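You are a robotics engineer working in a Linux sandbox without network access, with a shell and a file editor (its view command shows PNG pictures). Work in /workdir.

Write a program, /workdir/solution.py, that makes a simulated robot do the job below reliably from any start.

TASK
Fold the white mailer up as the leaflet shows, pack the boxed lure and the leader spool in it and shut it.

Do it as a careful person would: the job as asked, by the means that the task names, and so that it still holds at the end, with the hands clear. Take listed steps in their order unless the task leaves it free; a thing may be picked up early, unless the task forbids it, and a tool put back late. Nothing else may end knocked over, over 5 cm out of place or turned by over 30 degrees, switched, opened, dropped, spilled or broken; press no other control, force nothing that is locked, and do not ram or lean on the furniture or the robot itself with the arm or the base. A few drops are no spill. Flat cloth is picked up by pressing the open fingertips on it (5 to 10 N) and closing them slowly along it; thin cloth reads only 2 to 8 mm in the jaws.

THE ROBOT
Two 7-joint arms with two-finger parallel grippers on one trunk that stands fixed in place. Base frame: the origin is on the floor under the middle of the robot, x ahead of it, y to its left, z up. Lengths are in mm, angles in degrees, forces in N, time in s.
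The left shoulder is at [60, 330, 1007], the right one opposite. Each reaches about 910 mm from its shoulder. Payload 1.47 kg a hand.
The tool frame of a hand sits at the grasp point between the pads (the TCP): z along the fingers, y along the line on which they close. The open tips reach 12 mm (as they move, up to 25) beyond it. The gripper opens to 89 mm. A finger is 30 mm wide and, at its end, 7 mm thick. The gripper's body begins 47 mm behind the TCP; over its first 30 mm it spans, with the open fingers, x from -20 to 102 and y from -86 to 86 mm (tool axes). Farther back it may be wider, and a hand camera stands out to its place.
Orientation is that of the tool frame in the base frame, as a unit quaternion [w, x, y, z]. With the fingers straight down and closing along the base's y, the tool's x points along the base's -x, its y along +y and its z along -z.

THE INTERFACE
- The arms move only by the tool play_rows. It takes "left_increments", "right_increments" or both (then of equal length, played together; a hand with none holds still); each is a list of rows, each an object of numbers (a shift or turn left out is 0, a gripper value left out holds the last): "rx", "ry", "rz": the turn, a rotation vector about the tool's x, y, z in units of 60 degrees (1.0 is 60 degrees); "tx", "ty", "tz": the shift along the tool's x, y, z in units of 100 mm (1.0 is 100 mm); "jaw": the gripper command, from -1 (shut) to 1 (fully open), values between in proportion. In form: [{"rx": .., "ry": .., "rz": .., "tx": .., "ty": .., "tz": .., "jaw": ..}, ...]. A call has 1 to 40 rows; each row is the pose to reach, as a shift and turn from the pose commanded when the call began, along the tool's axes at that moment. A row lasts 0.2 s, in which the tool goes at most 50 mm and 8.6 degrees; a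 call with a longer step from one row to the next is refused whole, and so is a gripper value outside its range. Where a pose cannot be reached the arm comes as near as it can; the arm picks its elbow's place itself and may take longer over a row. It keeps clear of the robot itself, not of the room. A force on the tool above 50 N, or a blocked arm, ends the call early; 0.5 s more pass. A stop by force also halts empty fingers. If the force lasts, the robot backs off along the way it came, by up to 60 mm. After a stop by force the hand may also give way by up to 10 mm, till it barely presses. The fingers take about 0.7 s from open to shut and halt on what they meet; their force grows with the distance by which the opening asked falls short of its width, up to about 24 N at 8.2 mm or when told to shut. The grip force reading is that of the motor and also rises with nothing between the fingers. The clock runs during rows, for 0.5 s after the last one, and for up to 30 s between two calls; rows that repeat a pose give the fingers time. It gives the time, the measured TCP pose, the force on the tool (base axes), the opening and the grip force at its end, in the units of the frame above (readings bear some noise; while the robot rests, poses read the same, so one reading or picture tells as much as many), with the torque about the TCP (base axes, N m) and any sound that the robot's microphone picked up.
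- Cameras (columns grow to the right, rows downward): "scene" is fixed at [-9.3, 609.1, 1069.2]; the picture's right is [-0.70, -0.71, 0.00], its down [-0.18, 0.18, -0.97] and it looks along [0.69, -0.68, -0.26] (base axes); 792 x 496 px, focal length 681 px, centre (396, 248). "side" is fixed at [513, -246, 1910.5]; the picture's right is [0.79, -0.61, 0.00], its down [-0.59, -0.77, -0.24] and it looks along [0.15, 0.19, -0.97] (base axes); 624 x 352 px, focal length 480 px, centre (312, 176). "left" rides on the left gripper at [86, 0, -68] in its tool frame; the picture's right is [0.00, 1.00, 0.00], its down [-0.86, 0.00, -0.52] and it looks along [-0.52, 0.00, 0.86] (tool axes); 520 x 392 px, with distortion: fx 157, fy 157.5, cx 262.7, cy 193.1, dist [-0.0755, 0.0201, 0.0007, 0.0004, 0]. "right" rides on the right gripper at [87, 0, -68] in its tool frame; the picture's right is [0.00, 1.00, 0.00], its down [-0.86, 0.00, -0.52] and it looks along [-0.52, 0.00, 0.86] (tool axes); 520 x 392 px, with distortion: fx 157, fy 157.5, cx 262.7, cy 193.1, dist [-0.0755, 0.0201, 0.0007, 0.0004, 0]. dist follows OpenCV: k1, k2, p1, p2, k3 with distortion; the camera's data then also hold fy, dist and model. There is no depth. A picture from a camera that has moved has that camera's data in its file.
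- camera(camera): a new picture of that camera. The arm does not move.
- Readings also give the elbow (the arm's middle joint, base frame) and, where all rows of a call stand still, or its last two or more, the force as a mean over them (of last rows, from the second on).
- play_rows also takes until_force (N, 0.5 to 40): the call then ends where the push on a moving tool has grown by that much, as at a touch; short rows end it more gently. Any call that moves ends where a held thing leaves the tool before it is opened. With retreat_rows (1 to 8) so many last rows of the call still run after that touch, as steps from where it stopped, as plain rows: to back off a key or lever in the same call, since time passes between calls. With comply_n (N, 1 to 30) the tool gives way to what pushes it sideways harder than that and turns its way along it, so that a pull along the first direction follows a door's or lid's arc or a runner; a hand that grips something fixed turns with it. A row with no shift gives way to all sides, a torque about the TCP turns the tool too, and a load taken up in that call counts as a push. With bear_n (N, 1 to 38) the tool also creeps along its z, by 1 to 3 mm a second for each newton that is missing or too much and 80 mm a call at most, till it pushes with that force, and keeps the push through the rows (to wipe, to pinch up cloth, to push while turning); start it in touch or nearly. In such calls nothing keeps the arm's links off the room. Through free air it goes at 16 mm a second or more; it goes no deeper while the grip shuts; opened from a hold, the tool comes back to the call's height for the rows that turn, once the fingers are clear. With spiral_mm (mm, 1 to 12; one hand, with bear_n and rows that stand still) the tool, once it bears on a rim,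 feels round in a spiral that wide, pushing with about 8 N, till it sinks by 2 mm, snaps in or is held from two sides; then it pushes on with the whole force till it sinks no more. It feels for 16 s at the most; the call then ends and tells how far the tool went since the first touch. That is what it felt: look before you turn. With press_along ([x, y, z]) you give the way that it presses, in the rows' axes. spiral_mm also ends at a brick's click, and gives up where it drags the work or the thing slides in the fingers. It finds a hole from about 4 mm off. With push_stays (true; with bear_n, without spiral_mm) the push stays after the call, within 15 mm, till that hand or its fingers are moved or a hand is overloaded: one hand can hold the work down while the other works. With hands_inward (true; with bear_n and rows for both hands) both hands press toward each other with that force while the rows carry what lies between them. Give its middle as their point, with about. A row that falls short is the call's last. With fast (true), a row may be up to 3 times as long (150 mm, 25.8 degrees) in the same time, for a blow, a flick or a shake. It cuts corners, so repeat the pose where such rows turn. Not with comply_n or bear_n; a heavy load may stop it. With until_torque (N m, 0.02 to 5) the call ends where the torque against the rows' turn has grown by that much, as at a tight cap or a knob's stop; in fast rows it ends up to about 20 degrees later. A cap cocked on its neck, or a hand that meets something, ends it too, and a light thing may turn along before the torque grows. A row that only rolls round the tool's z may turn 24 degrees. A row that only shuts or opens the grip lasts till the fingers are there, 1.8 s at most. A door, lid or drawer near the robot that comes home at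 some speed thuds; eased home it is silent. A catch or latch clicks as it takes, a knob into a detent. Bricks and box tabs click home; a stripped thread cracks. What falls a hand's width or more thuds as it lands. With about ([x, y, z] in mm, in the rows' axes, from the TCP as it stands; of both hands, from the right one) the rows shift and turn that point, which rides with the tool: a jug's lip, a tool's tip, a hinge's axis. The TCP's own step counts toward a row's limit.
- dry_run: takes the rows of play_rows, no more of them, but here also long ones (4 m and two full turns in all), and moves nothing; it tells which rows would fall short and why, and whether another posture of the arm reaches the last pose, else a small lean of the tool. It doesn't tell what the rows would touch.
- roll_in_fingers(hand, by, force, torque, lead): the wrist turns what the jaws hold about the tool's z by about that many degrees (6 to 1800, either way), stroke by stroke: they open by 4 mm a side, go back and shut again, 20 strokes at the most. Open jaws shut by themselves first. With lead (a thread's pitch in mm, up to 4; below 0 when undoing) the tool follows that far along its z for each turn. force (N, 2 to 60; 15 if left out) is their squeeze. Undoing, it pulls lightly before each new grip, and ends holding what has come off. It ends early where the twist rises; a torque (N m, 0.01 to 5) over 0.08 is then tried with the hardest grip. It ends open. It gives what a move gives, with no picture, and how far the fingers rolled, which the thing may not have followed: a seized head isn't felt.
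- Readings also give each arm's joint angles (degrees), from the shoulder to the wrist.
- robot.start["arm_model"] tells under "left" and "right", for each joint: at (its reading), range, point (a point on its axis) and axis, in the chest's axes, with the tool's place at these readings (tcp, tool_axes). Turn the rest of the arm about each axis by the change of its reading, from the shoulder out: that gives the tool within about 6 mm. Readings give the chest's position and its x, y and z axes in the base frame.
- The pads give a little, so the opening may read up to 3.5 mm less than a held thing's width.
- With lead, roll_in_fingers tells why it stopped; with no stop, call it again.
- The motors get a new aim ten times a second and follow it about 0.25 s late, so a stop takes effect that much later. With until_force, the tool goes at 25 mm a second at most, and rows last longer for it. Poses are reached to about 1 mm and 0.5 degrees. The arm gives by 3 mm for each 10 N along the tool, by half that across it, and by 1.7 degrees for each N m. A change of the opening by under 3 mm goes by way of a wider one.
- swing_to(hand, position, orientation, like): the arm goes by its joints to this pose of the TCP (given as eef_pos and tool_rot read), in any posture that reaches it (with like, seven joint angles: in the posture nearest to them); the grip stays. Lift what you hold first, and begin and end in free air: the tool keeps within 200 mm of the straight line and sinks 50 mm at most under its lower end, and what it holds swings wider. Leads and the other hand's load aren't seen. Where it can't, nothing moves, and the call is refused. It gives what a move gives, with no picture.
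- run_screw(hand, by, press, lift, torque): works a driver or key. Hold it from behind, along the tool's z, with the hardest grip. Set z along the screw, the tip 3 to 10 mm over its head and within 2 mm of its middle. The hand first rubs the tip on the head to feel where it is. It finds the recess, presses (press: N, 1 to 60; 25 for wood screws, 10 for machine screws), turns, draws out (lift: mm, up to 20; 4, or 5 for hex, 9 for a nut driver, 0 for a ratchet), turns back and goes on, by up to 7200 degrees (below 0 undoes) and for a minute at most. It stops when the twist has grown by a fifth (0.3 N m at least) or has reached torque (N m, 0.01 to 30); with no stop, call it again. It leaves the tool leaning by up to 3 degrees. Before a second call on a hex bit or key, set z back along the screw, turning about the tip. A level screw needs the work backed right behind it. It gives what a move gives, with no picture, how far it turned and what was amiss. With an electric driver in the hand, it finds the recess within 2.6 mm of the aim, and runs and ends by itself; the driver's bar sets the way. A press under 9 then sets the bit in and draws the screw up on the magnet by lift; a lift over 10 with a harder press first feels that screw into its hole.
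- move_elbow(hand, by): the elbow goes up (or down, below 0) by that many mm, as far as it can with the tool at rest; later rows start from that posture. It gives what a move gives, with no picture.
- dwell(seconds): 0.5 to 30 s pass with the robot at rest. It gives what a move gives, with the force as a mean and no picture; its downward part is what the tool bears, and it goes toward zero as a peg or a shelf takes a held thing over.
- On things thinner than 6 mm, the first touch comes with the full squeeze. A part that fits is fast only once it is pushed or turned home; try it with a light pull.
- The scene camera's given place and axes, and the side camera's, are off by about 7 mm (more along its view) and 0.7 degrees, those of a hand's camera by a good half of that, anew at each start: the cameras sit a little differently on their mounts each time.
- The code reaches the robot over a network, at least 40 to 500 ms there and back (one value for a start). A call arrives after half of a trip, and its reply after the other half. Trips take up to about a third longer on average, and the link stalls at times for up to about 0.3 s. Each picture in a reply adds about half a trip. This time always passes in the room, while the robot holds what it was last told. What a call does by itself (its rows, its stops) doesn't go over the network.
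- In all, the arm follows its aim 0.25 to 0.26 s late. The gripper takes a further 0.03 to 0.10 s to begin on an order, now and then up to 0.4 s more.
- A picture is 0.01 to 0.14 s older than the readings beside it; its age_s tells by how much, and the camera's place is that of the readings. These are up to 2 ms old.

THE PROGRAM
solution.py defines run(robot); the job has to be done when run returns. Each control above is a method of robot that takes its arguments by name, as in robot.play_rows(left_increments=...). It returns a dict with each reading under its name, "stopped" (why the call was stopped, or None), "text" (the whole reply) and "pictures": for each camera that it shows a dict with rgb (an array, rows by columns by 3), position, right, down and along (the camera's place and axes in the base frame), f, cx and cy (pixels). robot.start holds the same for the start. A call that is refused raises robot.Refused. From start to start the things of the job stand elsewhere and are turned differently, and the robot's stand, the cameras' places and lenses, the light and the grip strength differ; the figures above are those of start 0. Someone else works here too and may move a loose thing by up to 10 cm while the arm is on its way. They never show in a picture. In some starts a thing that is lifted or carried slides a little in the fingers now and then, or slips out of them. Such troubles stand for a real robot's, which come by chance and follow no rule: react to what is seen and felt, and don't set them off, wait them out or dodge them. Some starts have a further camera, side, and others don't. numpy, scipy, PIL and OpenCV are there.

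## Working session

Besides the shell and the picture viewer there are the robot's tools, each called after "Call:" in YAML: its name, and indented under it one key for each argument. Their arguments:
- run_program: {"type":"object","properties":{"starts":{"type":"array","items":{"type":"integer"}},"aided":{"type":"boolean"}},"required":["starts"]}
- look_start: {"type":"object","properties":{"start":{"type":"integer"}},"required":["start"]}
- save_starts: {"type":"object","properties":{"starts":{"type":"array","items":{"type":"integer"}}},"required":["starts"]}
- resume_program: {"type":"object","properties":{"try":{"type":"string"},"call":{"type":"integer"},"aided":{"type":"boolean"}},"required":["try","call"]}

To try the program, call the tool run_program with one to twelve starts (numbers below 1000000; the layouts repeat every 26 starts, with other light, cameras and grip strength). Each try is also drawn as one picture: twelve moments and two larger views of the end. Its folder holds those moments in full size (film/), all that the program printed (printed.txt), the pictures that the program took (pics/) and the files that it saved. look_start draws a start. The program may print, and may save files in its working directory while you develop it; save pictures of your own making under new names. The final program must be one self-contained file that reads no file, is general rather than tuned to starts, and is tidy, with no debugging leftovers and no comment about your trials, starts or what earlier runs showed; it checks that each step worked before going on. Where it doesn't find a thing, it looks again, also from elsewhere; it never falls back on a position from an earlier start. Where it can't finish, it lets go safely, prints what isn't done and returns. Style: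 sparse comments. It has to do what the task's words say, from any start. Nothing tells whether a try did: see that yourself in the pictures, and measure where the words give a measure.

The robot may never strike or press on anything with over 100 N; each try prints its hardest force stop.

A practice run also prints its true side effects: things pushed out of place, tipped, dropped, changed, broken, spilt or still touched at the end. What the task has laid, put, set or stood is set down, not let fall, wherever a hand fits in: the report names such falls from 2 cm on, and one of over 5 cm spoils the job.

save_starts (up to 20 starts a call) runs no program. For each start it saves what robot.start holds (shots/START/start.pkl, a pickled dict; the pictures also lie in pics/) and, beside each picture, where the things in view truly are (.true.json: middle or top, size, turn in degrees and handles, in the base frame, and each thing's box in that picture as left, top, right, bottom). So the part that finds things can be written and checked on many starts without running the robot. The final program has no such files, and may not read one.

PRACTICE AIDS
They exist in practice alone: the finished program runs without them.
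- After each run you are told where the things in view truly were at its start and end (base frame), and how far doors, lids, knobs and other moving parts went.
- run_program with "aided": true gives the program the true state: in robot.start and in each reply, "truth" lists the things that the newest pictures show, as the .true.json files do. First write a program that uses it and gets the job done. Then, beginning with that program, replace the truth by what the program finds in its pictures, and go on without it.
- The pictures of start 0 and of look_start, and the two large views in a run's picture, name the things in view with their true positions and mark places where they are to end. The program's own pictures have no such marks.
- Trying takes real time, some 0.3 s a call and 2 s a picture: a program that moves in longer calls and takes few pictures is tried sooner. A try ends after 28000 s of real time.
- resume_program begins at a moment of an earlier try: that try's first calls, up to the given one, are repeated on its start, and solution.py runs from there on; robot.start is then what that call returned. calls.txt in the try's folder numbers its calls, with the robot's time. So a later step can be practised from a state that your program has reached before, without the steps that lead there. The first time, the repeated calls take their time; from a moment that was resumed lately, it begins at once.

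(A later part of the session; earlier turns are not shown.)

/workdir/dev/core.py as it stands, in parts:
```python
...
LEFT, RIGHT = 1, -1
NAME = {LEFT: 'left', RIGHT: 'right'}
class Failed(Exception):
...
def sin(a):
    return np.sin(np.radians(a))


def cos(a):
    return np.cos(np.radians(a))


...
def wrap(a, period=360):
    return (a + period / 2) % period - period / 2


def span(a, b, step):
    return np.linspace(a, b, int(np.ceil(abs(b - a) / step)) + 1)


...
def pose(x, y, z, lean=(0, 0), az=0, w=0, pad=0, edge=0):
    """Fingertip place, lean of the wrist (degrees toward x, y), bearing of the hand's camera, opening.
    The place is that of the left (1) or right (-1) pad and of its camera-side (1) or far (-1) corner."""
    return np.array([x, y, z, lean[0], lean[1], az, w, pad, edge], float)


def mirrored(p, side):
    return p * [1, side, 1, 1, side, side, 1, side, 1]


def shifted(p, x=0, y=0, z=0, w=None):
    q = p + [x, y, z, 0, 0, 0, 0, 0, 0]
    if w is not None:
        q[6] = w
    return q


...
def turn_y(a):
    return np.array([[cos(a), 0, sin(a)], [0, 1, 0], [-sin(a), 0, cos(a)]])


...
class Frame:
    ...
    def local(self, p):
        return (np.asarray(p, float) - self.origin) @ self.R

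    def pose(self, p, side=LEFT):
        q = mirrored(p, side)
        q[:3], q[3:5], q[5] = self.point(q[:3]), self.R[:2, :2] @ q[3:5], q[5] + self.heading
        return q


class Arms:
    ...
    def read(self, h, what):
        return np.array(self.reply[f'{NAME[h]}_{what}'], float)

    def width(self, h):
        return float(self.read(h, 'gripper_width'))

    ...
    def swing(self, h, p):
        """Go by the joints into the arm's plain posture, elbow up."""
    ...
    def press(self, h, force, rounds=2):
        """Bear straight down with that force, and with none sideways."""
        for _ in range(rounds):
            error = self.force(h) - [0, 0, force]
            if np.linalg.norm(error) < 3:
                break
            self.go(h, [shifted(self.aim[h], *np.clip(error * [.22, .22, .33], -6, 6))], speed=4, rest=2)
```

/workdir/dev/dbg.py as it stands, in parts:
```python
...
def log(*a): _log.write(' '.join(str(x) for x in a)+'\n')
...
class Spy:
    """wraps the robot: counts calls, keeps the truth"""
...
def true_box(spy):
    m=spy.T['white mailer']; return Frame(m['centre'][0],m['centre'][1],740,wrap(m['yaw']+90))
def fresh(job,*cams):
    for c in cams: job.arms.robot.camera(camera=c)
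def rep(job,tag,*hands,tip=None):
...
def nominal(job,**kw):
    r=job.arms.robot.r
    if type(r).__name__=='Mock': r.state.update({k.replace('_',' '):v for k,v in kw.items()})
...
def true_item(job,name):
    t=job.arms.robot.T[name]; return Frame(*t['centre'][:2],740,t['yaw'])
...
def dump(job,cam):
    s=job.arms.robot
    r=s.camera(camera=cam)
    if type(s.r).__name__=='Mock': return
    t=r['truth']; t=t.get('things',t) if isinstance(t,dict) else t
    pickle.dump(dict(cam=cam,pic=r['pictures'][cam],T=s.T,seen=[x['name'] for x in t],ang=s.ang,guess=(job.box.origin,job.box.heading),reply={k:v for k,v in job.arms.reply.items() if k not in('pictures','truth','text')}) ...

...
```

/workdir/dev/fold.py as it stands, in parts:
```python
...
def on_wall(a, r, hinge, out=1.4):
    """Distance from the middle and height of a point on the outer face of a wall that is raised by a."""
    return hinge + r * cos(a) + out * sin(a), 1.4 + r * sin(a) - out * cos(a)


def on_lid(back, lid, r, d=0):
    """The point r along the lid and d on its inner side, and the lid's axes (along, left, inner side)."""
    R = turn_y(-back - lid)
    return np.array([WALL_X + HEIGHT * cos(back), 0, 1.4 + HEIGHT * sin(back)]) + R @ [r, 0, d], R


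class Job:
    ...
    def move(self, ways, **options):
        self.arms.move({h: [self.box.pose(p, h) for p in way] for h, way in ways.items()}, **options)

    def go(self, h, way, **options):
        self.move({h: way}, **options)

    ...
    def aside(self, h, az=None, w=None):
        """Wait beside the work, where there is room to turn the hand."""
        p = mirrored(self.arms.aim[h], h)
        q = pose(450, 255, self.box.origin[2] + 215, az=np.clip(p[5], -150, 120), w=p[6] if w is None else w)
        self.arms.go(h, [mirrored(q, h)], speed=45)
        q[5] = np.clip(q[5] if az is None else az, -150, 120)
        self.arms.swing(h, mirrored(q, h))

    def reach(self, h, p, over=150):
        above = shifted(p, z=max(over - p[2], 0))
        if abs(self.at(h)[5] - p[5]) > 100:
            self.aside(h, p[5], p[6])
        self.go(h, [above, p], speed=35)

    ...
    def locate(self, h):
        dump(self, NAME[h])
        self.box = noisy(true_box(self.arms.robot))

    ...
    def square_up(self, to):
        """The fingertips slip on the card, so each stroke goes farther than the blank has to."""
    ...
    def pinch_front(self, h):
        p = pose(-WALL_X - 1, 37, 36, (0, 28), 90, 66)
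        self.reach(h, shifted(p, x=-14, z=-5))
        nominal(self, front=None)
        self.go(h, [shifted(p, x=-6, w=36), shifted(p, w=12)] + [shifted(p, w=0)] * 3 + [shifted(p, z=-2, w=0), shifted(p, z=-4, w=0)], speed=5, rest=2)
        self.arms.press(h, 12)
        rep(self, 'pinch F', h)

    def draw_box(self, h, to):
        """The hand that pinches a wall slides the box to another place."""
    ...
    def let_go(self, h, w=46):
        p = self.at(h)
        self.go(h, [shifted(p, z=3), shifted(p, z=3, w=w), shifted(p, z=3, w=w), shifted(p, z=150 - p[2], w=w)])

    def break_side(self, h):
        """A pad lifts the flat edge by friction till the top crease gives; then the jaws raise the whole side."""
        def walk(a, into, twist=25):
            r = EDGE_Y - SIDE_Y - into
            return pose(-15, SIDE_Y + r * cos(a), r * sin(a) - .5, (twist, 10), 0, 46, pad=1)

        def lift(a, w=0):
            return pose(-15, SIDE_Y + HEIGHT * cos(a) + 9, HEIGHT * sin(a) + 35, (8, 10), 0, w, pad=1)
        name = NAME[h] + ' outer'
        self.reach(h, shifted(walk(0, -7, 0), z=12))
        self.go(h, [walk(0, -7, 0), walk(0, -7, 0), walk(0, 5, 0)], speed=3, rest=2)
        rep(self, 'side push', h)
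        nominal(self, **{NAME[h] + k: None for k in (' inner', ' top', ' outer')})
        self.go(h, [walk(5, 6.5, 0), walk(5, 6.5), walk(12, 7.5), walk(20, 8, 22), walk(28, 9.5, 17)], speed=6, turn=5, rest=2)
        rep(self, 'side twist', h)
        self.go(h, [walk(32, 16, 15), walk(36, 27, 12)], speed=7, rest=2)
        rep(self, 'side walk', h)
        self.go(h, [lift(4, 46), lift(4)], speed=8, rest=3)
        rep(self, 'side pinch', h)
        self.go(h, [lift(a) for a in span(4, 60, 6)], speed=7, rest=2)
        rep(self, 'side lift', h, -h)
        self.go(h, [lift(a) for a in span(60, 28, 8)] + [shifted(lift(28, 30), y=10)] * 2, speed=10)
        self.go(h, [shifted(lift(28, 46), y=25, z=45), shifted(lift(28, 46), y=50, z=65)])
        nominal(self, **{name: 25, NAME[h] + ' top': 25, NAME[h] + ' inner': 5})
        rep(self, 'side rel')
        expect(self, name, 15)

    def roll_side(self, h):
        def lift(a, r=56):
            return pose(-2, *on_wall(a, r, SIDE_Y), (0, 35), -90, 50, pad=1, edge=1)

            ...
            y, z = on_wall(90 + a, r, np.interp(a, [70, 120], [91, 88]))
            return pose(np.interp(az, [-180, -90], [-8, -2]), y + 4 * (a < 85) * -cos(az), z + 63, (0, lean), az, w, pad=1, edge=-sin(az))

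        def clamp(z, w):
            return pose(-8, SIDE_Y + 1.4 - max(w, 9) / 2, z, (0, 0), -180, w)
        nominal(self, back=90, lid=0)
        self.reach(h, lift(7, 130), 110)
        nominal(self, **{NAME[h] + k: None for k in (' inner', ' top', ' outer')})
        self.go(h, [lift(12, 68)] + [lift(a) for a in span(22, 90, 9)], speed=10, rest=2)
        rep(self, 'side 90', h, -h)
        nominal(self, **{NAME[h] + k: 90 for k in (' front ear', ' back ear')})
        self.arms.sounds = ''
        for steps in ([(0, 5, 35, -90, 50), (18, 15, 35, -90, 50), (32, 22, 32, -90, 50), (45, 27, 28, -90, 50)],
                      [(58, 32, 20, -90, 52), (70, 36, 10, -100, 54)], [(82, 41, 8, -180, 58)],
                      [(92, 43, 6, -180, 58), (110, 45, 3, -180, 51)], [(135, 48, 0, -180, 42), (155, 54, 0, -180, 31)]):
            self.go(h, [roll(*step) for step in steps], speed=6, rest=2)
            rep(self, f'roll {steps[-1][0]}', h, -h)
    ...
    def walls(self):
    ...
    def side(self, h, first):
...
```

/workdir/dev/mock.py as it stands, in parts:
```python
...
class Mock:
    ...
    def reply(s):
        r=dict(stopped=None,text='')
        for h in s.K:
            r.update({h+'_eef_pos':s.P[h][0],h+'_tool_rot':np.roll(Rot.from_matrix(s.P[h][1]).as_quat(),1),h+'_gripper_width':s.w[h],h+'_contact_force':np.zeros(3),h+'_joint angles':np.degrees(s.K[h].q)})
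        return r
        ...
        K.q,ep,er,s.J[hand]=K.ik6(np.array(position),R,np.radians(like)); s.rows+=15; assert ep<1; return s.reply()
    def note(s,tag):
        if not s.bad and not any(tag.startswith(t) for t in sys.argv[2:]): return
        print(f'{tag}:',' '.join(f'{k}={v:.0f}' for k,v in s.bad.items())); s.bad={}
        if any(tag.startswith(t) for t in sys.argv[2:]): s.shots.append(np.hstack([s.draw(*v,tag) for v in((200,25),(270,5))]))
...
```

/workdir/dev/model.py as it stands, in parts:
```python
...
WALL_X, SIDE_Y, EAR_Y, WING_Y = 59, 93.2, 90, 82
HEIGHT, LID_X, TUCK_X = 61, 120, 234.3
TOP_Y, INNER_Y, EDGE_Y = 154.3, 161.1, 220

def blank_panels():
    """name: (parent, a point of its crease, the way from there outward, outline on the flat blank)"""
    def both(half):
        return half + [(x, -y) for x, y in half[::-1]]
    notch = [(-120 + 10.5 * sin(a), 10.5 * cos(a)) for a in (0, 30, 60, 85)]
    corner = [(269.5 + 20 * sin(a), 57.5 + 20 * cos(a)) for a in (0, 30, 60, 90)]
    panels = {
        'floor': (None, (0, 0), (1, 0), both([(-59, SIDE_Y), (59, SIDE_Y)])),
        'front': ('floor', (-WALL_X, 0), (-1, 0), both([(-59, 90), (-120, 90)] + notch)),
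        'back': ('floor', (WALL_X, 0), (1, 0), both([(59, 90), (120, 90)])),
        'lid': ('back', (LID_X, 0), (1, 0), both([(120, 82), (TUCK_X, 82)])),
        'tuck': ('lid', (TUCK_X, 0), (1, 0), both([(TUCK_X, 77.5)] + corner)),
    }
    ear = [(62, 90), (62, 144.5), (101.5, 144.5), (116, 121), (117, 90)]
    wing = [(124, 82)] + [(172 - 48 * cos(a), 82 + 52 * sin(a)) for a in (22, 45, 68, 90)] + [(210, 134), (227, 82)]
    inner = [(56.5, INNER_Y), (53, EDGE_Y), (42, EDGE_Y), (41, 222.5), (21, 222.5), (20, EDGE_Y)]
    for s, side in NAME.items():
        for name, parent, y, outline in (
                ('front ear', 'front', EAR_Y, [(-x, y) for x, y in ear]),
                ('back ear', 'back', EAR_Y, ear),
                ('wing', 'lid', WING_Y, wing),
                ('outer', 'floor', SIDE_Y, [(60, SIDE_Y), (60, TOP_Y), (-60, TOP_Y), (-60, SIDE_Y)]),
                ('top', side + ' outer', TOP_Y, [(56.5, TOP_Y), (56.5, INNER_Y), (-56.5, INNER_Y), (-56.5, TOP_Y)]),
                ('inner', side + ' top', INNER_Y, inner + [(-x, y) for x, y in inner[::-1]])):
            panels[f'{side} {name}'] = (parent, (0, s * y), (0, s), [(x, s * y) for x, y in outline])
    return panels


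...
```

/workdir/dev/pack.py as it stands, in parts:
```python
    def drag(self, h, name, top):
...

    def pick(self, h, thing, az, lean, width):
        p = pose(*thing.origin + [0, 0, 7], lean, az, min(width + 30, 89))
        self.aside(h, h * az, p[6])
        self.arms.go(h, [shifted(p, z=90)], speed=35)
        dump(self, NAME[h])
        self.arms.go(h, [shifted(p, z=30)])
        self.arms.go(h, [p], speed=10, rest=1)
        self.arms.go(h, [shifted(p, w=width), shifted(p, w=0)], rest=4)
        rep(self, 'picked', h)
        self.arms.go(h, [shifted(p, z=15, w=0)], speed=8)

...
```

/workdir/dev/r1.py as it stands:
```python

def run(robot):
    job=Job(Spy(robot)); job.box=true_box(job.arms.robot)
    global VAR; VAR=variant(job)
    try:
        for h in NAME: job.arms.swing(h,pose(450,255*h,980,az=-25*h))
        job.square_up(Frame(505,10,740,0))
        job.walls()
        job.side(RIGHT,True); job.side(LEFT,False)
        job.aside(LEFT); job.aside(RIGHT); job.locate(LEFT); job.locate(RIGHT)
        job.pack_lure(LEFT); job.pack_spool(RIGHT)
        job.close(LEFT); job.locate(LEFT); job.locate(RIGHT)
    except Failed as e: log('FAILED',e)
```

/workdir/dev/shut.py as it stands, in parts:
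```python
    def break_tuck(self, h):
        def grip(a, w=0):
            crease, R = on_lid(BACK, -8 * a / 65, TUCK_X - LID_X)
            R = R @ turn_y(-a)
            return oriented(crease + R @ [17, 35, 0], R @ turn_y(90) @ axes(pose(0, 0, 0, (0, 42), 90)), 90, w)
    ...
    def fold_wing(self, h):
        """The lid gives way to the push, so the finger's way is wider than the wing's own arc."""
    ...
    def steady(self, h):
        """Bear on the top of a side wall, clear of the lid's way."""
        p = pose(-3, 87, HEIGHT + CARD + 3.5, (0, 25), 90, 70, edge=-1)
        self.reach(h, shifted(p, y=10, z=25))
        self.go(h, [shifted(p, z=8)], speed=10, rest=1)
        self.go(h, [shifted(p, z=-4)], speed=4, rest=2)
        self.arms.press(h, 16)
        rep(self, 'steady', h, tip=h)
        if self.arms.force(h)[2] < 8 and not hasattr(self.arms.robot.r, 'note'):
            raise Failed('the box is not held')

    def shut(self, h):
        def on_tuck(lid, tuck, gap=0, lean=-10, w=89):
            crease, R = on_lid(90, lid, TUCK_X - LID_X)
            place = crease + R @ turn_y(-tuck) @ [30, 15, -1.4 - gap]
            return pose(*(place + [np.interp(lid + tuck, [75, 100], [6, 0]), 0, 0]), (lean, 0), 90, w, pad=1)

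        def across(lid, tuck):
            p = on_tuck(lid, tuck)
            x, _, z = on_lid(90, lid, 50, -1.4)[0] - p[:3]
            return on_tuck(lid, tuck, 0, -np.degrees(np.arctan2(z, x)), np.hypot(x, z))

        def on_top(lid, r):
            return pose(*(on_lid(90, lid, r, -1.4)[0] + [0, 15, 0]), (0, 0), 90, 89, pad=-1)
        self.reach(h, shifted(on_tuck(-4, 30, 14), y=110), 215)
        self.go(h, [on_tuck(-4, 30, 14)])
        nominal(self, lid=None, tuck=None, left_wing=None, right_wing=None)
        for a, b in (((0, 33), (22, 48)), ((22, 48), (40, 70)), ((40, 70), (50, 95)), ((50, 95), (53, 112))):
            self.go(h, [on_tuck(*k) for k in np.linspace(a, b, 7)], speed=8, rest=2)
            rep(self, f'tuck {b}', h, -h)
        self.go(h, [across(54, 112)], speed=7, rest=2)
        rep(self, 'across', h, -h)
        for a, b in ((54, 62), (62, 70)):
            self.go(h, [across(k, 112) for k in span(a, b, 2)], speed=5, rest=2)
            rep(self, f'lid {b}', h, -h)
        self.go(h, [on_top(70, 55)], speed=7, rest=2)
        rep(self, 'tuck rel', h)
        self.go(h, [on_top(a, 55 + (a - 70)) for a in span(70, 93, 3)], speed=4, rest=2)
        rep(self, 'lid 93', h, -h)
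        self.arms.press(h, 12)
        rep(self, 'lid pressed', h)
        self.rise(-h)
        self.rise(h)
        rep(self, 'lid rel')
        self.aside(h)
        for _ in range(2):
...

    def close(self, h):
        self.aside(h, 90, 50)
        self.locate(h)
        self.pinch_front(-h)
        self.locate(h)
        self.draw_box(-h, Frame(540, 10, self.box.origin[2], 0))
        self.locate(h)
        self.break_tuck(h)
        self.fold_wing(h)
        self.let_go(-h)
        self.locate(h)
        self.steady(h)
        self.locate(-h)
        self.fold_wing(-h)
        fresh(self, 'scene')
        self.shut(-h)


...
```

```bash
cd /workdir/dev; cp fold.py fold_v9.py; cp shut.py shut_v4.py; python3 - <<'E'
s=open('fold.py').read()
s=s.replace('''            r = EDGE_Y - SIDE_Y - into
            return pose(-15, SIDE_Y + r * cos(a), r * sin(a) - .5, (twist, 10), 0, 46, pad=1)''','''            r = TAB_Y - SIDE_Y - into
            return pose(-36, SIDE_Y + r * cos(a), r * sin(a) - .5, (twist, np.interp(a, [20, 32], [10, 16])), 0, 46, pad=1)''')
s=s.replace("return pose(-15, SIDE_Y + HEIGHT * cos(a) + 9,","return pose(-25, SIDE_Y + HEIGHT * cos(a) + 9,")
s=s.replace("[walk(5, 6.5, 0), walk(5, 6.5), walk(12, 7.5), walk(20, 8, 22), walk(28, 9.5, 17)]","[walk(5, 6.5, 0), walk(5, 6.5), walk(12, 7.5), walk(20, 8), walk(27, 9.5)]")
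s=s.replace("[walk(32, 16, 15), walk(36, 27, 12)]","[walk(31, 17), walk(34, 29, 20)]")
s=s.replace("walk(0, 5, 0)], speed=3","walk(0, 6, 0)], speed=3")
s=s.replace('''        def lift(a, r=56):
            return pose(-2, *on_wall(a, r, SIDE_Y), (0, 35), -90, 50, pad=1, edge=1)''','''        def lift(a, r=None):
            r = r or np.interp(a, [24, 36, 50, 65], [67, 64, 60, 56])
            return pose(-2, *on_wall(a, r, SIDE_Y), (0, np.interp(a, [36, 75], [45, 35])), -90, 50, pad=1, edge=1)''')
s=s.replace("[lift(12, 68)] + [lift(a) for a in span(22, 90, 9)]","[lift(14, 74)] + [lift(a) for a in span(24, 90, 8)]")
open('fold.py','w').write(s)
s=open('model.py').read()
s=s.replace("TOP_Y, INNER_Y, EDGE_Y = 154.3, 161.1, 220","TOP_Y, INNER_Y, EDGE_Y, TAB_Y = 154.3, 161.1, 220, 222.5").replace("(41, 222.5), (21, 222.5)","(41, TAB_Y), (21, TAB_Y)")
open('model.py','w').write(s)

s=open('pack.py').read()
a=s.index('    def pick'); 
s=s[:a]+'''    def pick(self, h, name, width):
        """Look from above, look again just before the fingers go down, and grip. Tells the hand's bearing."""
        for _ in range(4):
            self.drag(h, name, 18)
            thing = true_item(self, name)
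            az = h * wrap(h * thing.heading, 180) if name == 'boxed lure' else h * -140
            p = pose(*thing.origin + [0, 0, 7], (0, 0), az, min(width + 30, 89))
            if abs(self.arms.aim[h][5] - az) > 100:
                self.aside(h, h * az, p[6])
            self.arms.go(h, [shifted(p, z=110), shifted(p, z=60)], speed=35)
            dump(self, NAME[h])
            if np.linalg.norm(true_item(self, name).origin - thing.origin) > 4:
                self.arms.go(h, [shifted(p, z=110)])
                continue
            self.arms.go(h, [shifted(p, z=22), p], speed=15, rest=1)
            self.arms.go(h, [shifted(p, w=width), shifted(p, w=0)], rest=4)
            rep(self, 'picked', h)
            if abs(self.arms.width(h) - width) < 5:
                self.arms.go(h, [shifted(p, z=12, w=0)], speed=8)
                return h * az
            self.arms.go(h, [p, p, shifted(p, z=110)])
        raise Failed('no grip on the ' + name)

    def bring(self, h, name, width, x, az_of):
        for _ in range(3):
            az = az_of(self.pick(h, name, width))
            self.locate(-h)
            self.go(h, [pose(x, 200, 19, az=np.clip(az, -140, 90)), pose(x, 165, 90, az=az), pose(x, 0, 90, az=az)], speed=20)
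            if abs(self.arms.width(h) - width) < 5:
                return az
            log('slipped')
            self.aside(h)
        raise Failed('lost the ' + name)

    def pack_lure(self, h):
        az = self.bring(h, 'boxed lure', 45, -13, lambda az: 90 * np.sign(az))
        p = pose(-13, 0, 12, az=az)
        self.go(h, [shifted(p, z=7)], speed=8, rest=2)
        rep(self, 'lure in', h)
        self.go(h, [shifted(p, z=7, w=53)], rest=3)
        self.go(h, [shifted(p, z=32, w=53), pose(-40, 0, 50, (12, 0), az)], speed=10, rest=2)
        self.go(h, [pose(-47, 0, 26, (12, 0), az), pose(-46, 0, 14, (12, 0), az)], speed=5, rest=2)
        rep(self, 'gap', h, tip=h)
        self.go(h, [pose(-28, 0, 12, (3, 0), az), pose(-10, 0, 12, (-5, 0), az), pose(22, 0, 13, (-12, 0), az)], speed=6, rest=2)
        rep(self, 'pushed', h, tip=h)
        self.go(h, [pose(0, 0, 16, (-5, 0), az), pose(-5, 0, 110, (-5, 0), az)])
        dump(self, NAME[h])
        log('lure', true_box(self.arms.robot).local(true_item(self, 'boxed lure').origin))
        self.aside(h, 90)

    def pack_spool(self, h):
        self.bring(h, 'leader spool', 54, -21, lambda az: -180)
        p = pose(-21, 0, 11, az=-180)
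        self.go(h, [p], speed=8, rest=2)
        rep(self, 'spool in', h)
        self.go(h, [shifted(p, w=64)], rest=3)
        self.go(h, [shifted(p, z=110, w=64)], speed=20)
        dump(self, NAME[h])
        log('spool', true_box(self.arms.robot).local(true_item(self, 'leader spool').origin))
'''
open('pack.py','w').write(s)

s=open('shut.py').read()
s=s.replace("self.arms.press(h, 16)","self.arms.press(h, 22, 3)")
a=s.index('    def shut'); b=s.index("        self.go(h, [on_top(a, 55")
s=s[:a]+'''    def shut(self, h):
        def on_tuck(lid, tuck, r, gap=0, lean=-8, w=60):
            crease, R = on_lid(90, lid, TUCK_X - LID_X)
            place = crease + R @ turn_y(-tuck) @ [r, 0, -1.4 - gap]
            return pose(*(place + [np.interp(lid + tuck, [75, 100], [6, 0]), 0, 0]), (lean, 0), 90, w, pad=1)

        def across(lid, tuck=TUCKED):
            """One fingertip holds the tuck flap bent, the other lies on the lid."""
            p = on_tuck(lid, tuck, 38)
            hinge, R = on_lid(90, lid, 0, -1.4)
            jaws = np.array([cos(8), 0, sin(8)])
            return shifted(p, w=(hinge - p[:3]) @ R[:, 2] / (jaws @ R[:, 2]) + 1)

        def on_top(lid, r):
            return pose(*on_lid(90, lid, r, -1.4)[0], (0, 0), 90, 89, pad=-1)
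        self.reach(h, shifted(on_tuck(-4, 30, 44, 14), y=110), 230)
        self.go(h, [on_tuck(-4, 30, 44, 14)])
        nominal(self, lid=None, tuck=None, left_wing=None, right_wing=None)
        for a, b in (((-3, 32, 44), (3, 55, 43)), ((3, 55, 43), (4, 80, 41)), ((4, 80, 41), (6, TUCKED, 38))):
            self.go(h, [on_tuck(*k) for k in np.linspace(a, b, 7)], speed=6, rest=2)
            rep(self, f'tuck {b}', h, -h)
        for a, b in ((6, 25), (25, 45), (45, 60), (60, 69)):
            self.go(h, [across(k) for k in span(a, b, 3)], speed=6, rest=2)
            rep(self, f'lid {b}', h, -h)
        self.go(h, [on_top(70, 55)], speed=7, rest=2)
        rep(self, 'tuck rel', h)
'''+s[b:]
a=s.index('    def close')
s=s[:a]+'''    def close(self):
        for h in (RIGHT, LEFT):
            self.aside(h, 90, 50)
            self.locate(h)
            self.pinch_front(-h)
            self.locate(h)
            if h == RIGHT:
                self.draw_box(-h, Frame(540, 10, self.box.origin[2], 0))
                self.locate(h)
            else:
                self.break_tuck(h)
            self.fold_wing(h)
            if h == LEFT:
                self.locate(h)
                self.steady(h)
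            self.let_go(-h)
        self.locate(RIGHT)
        fresh(self, 'scene')
        self.shut(RIGHT)


BACK, TUCKED = 86, 110
'''
open('shut.py','w').write(s)
open('r1.py','w').write('''

def run(robot):
    job=Job(Spy(robot)); job.box=true_box(job.arms.robot); A=job.arms
    try:
        for h in NAME: A.swing(h,pose(500,230*h,1000,az=90*h,w=89))
        for c in ('left','right','scene'): dump(job,c)
        job.square_up(Frame(505,10,740,0))
        for az in (90,-20,-140):
            A.move({h:[mirrored(pose(500,170,930,az=az,w=89),h)] for h in NAME},speed=40)
            for c in ('left','right'): dump(job,c)
        job.walls()
        job.side(RIGHT,True); job.side(LEFT,False)
        job.aside(LEFT,90); job.aside(RIGHT,90); job.locate(LEFT); job.locate(RIGHT)
        job.pack_lure(LEFT); job.pack_spool(RIGHT)
        job.close(); job.locate(LEFT); job.locate(RIGHT)
    except Failed as e: log('FAILED',e)
''')
E
sed -i 's/^NOISE=1/NOISE=0/' dbg.py; sed -i 's/    def note(s,tag):/    def note(s,tag):/; s/r.update({h+._eef_pos.:s.P\[h\]\[0\],/&/' mock.py; python3 - <<'E'
s=open('/workdir/dev/mock.py').read()
s=s.replace("h+'_gripper_width':s.w[h]","h+'_gripper_width':(dict(left=45,right=54)[h] if s.w[h]<1 and s.rows>0 else s.w[h])")
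open('/workdir/dev/mock.py','w').write(s)
E
./mk fold.py pack.py shut.py r1.py; python3 mock.py "(505,10,740,0)" "lid 25" "lid 69" "tuck (3" 2>&1 | grep -v -E '^(B|clamp|free|seat)' | sed 's/l.tip-l[a-z]*=-1 *//g' | head -60;  sed -i 's/^NOISE=0/NOISE=1/' dbg.py; ./mk fold.py pack.py shut.py r1.py
```

```text
F up: l.sing=9 l.cam-table=-23 l.link-table=-16 l.body-table=-2
F flip: l.sing=5 HANDS=29
F rel: l.sing=5 HANDS=29
hold: r.link-table=11
pinch F: l.tip-lw=-0 l.link-T=2
right back ear: r.link-rw=1 r.body-rw=5
ear rel: r.link-rw=1 r.body-rw=5
side 90: r.tip-rfe=2
roll 82: r.j7=12
side pinch: l.cam-lw=1
side lift: l.cam-lw=5
side rel: l.cam-lw=5
side 90: l.tip-lfe=2
roll 82: l.j7=10
roll 110: l.j7=11
lure in: l.cam-lw=-1
gap: l.link-F=3 l.link-L=1 l.tip-F=2
pushed: l.link-F=2 l.link-L=-1 l.body-L=1
W [ 42. 118.]: l.body-lo=3 l.body-lt=3
W [20. 95.]: l.body-lo=3 l.body-lt=3
W [30. 66.]: l.body-lo=3 l.body-lt=3
W [62. 44.]: l.body-lo=3 l.body-lt=3 r.link-L=-0 r.tip-L=-1
W flat: l.body-lo=3 l.body-lt=3 r.link-L=-0 r.tip-L=-1
W rel: l.body-lo=3 l.body-lt=3 r.link-L=-1 r.tip-L=1
pinch F: l.body-lo=4 l.body-lt=4 r.tip-rw=-0 r.link-rw=1
W [62. 44.]: l.link-L=-0 l.tip-L=-1
W flat: l.link-L=-0 l.tip-L=-1
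W rel: l.link-L=-1 l.tip-L=1
steady: 
tuck (3, 55, 43): r.link-rw=-1 r.link-T=-0 r.tip-T=-1
tuck (4, 80, 41): 
tuck (6, 110, 38): 
lid 25: 
lid 45: 
lid 60: 
lid 69: 
tuck rel: 
lid 93: 
lid pressed: 
lid rel: 
rows 2072
```

```bash
cd /workdir/dev; ls; wc -l *.py; cat core.py
```

```text
core.py
dbg.py
e1.py
e2.py
e3.py
e4.py
e5.py
e6.py
e7.py
e8.py
fold.py
fold_old.py
fold_v2.py
fold_v3.py
fold_v4.py
fold_v5.py
fold_v6.py
fold_v7.py
fold_v8.py
fold_v9.py
kin.py
lib0.py
mk
mock.py
model.py
pack.py
r1.py
r2.py
r3.py
r4.py
shut.py
shut_v2.py
shut_v3.py
shut_v4.py
vis0.py
   221 core.py
    96 dbg.py
    18 e1.py
    15 e2.py
    29 e3.py
    22 e4.py
    19 e5.py
    38 e6.py
    47 e7.py
    13 e8.py
   287 fold.py
   311 fold_old.py
   338 fold_v2.py
   343 fold_v3.py
   324 fold_v4.py
   280 fold_v5.py
   290 fold_v6.py
   270 fold_v7.py
   280 fold_v8.py
   286 fold_v9.py
    49 kin.py
   123 lib0.py
   110 mock.py
    53 model.py
    84 pack.py
    17 r1.py
    10 r2.py
    10 r3.py
     7 r4.py
   106 shut.py
    77 shut_v2.py
    97 shut_v3.py
   103 shut_v4.py
    19 vis0.py
  4392 total
import numpy as np
import cv2
from scipy.spatial.transform import Rotation as Rot

LEFT, RIGHT = 1, -1
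NAME = {LEFT: 'left', RIGHT: 'right'}


class Failed(Exception):
    pass


def sin(a):
    return np.sin(np.radians(a))


def cos(a):
    return np.cos(np.radians(a))


def turn_z(a):
    return np.array([[cos(a), -sin(a), 0], [sin(a), cos(a), 0], [0, 0, 1]])


def wrap(a, period=360):
    return (a + period / 2) % period - period / 2


def span(a, b, step):
    return np.linspace(a, b, int(np.ceil(abs(b - a) / step)) + 1)


# ---------------------------------------------------------------- hand poses

def pose(x, y, z, lean=(0, 0), az=0, w=0, pad=0, edge=0):
    """Fingertip place, lean of the wrist (degrees toward x, y), bearing of the hand's camera, opening.
    The place is that of the left (1) or right (-1) pad and of its camera-side (1) or far (-1) corner."""
    return np.array([x, y, z, lean[0], lean[1], az, w, pad, edge], float)


def mirrored(p, side):
    return p * [1, side, 1, 1, side, side, 1, side, 1]


def shifted(p, x=0, y=0, z=0, w=None):
    q = p + [x, y, z, 0, 0, 0, 0, 0, 0]
    if w is not None:
        q[6] = w
    return q


def axes(p):
    lean = Rot.from_rotvec(np.radians([-p[4], p[3], 0])).as_matrix()
    return lean @ turn_z(p[5]) @ np.diag([1., -1, -1])


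def turn_y(a):
    return np.array([[cos(a), 0, sin(a)], [0, 1, 0], [-sin(a), 0, cos(a)]])


def oriented(place, R, near, w=0, pad=0, edge=0):
    """The pose with these tool axes whose bearing is nearest to the given one."""
    up = -R[:, 2]
    lean = up[:2] / max(np.hypot(*up[:2]), 1e-9) * np.degrees(np.arccos(np.clip(up[2], -1, 1)))
    ahead = axes(pose(0, 0, 0, lean)).T @ R[:, 0]
    return pose(*place, lean, near + wrap(np.degrees(np.arctan2(-ahead[1], ahead[0])) - near), w, pad, edge)


def backed(p, by, w=None):
    return shifted(p, *(-by * axes(p)[:, 2]), w=w)


def tip_offset(w, pad, edge):
    reach = np.interp(w, [0, 10, 20, 40, 60, 75, 89], [24.6, 25.2, 25.3, 24.3, 21.0, 17.3, 12.5])
    return np.array([15 * edge, -pad * w / 2, reach])


def tcp(p):
    R = axes(p)
    return p[:3] - R @ tip_offset(*p[6:]), R


def with_tip(p, pad, edge):
    q = shifted(p, *(axes(p) @ (tip_offset(p[6], pad, edge) - tip_offset(*p[6:]))))
    q[7:] = pad, edge
    return q


class Frame:
    def __init__(self, x, y, z, heading):
        self.origin, self.heading, self.R = np.array([x, y, z], float), heading, turn_z(heading)

    def point(self, p):
        return np.asarray(p, float) @ self.R.T + self.origin

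    def local(self, p):
        return (np.asarray(p, float) - self.origin) @ self.R

    def pose(self, p, side=LEFT):
        q = mirrored(p, side)
        q[:3], q[3:5], q[5] = self.point(q[:3]), self.R[:2, :2] @ q[3:5], q[5] + self.heading
        return q


class Arms:
    def __init__(self, robot):
        self.robot, self.reply = robot, robot.start
        self.aim, self.sent, self.sounds = {}, {}, ''
        for h in NAME:
            az = self.measured(h, pose(0, 0, 0))[5]
            x, y = self.read(h, 'eef_pos')[:2]
            roll = h * self.read(h, 'joint angles')[6] + np.degrees(np.arctan2(y - 330 * h, x - 60))
            self.aim[h] = pose(0, 0, 0, az=roll + wrap(az - roll), w=self.width(h))
            self.settle(h)

    def read(self, h, what):
        return np.array(self.reply[f'{NAME[h]}_{what}'], float)

    def width(self, h):
        return float(self.read(h, 'gripper_width'))

    def force(self, h):
        return self.read(h, 'mean force' if f'{NAME[h]}_mean force' in self.reply else 'contact_force')

    def measured(self, h, like):
        R = Rot.from_quat(np.roll(self.read(h, 'tool_rot'), -1)).as_matrix()
        return oriented(self.read(h, 'eef_pos') + R @ tip_offset(*like[6:]), R, *like[5:])

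    def settle(self, h):
        """Take the measured pose of an unloaded hand as its commanded one."""
        self.aim[h] = self.measured(h, self.aim[h])
        self.sent[h] = tcp(self.aim[h])

    def steps(self, h, way, speed, turn):
        p, out = self.aim[h], []
        for q in way:
            p = with_tip(p, *q[7:])
            (a, Ra), (b, Rb) = tcp(p), tcp(q)
            angle = np.linalg.norm(q[3:5] - p[3:5]) + abs(q[5] - p[5])
            n = max(np.linalg.norm(b - a) / speed, np.linalg.norm(q[:3] - p[:3]) / speed, angle / turn,
                    abs(q[6] - p[6]) / 22, 1)
            out += list(np.linspace(p, q, int(np.ceil(n - 1e-6)) + 1)[1:])
            p = q
        return out

    def play(self, plan, **options):
        for h, steps in plan.items():
            at, R0 = self.sent[h]
            rows = options[NAME[h] + '_increments'] = []
            for p in steps:
                t, R = tcp(p)
                values = [*(R0.T @ (t - at) / 100), *(Rot.from_matrix(R0.T @ R).as_rotvec(degrees=True) / 60),
                          np.clip(p[6] / 44.5 - 1, -1, 1)]
                rows.append(dict(zip(('tx', 'ty', 'tz', 'rx', 'ry', 'rz', 'jaw'), map(float, values))))
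        self.reply = self.robot.play_rows(**options)
        self.sounds += str(self.reply.get('heard', ''))
        for h, steps in plan.items():
            self.aim[h], self.sent[h] = steps[-1], tcp(steps[-1])
        short = [k for k in self.reply if 'out of reach' in k]
        return self.reply['stopped'] or (short[0] + ': ' + str(self.reply[short[0]]) if short else None)

    def move(self, ways, speed=30, turn=8, rest=0):
        """Follow the ways of one or both hands. A call that ends early though nothing is in the way goes on."""
        plan = {h: self.steps(h, way, speed, turn) for h, way in ways.items()}
        n = max(map(len, plan.values())) + rest
        plan = {h: s + s[-1:] * (n - len(s)) for h, s in plan.items()}
        lead = max(plan, key=lambda h: np.ptp(np.array(plan[h]), axis=0).sum())
        for _ in range(12):
            kept = dict(self.aim)
            why = self.play({h: s[:40] for h, s in plan.items()})
            if why:
                for h in NAME:
                    self.settle(h)
                if 'left the tool' not in why:
                    raise Failed(why)
                here = self.measured(lead, plan[lead][0])
                k = int(np.argmin([np.abs(p - here)[:6].sum() for p in plan[lead][:40]]))
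                plan = {h: plan[h][k:] if h in plan else [kept[h]] * (len(plan[lead]) - k) for h in NAME}
                plan = {h: s[:1] + s for h, s in plan.items()}
                continue
            plan = {h: s[40:] for h, s in plan.items()}
            if not plan[lead]:
                break
        else:
            raise Failed('a move was stopped again and again')

    def swing(self, h, p):
        """Go by the joints into the arm's plain posture, elbow up."""
        p = shifted(p, w=self.aim[h][6])
        at, R = tcp(p)
        out = np.degrees(np.arctan2(330 - h * at[1], at[0] - 60))
        self.reply = self.robot.swing_to(hand=NAME[h], position=at.tolist(),
                                         orientation=np.roll(Rot.from_matrix(R).as_quat(), 1).tolist(),
                                         like=[float(a) for a in (out, -12, 0, 130, 0, 60, h * p[5] + out)])
        self.aim[h], self.sent[h] = p, (at, R)
        if self.reply['stopped']:
            self.settle(h)
            raise Failed(self.reply['stopped'])

    def go(self, h, way, **options):
        self.move({h: way}, **options)

    def touch(self, ways, force, speed=4):
        """Follow the ways until the push has grown by the force; tells whether it did."""
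        plan = {h: self.steps(h, way, speed, 8) for h, way in ways.items()}
        n = min(max(map(len, plan.values())), 40)
        why = self.play({h: (s + s[-1:] * n)[:n] for h, s in plan.items()}, until_force=force)
        if why:
            for h in ways:
                self.settle(h)
            if 'out of reach' in why:
                raise Failed(why)
        return bool(why)

    def press(self, h, force, rounds=2):
        """Bear straight down with that force, and with none sideways."""
        for _ in range(rounds):
            error = self.force(h) - [0, 0, force]
            if np.linalg.norm(error) < 3:
                break
            self.go(h, [shifted(self.aim[h], *np.clip(error * [.22, .22, .33], -6, 6))], speed=4, rest=2)
```

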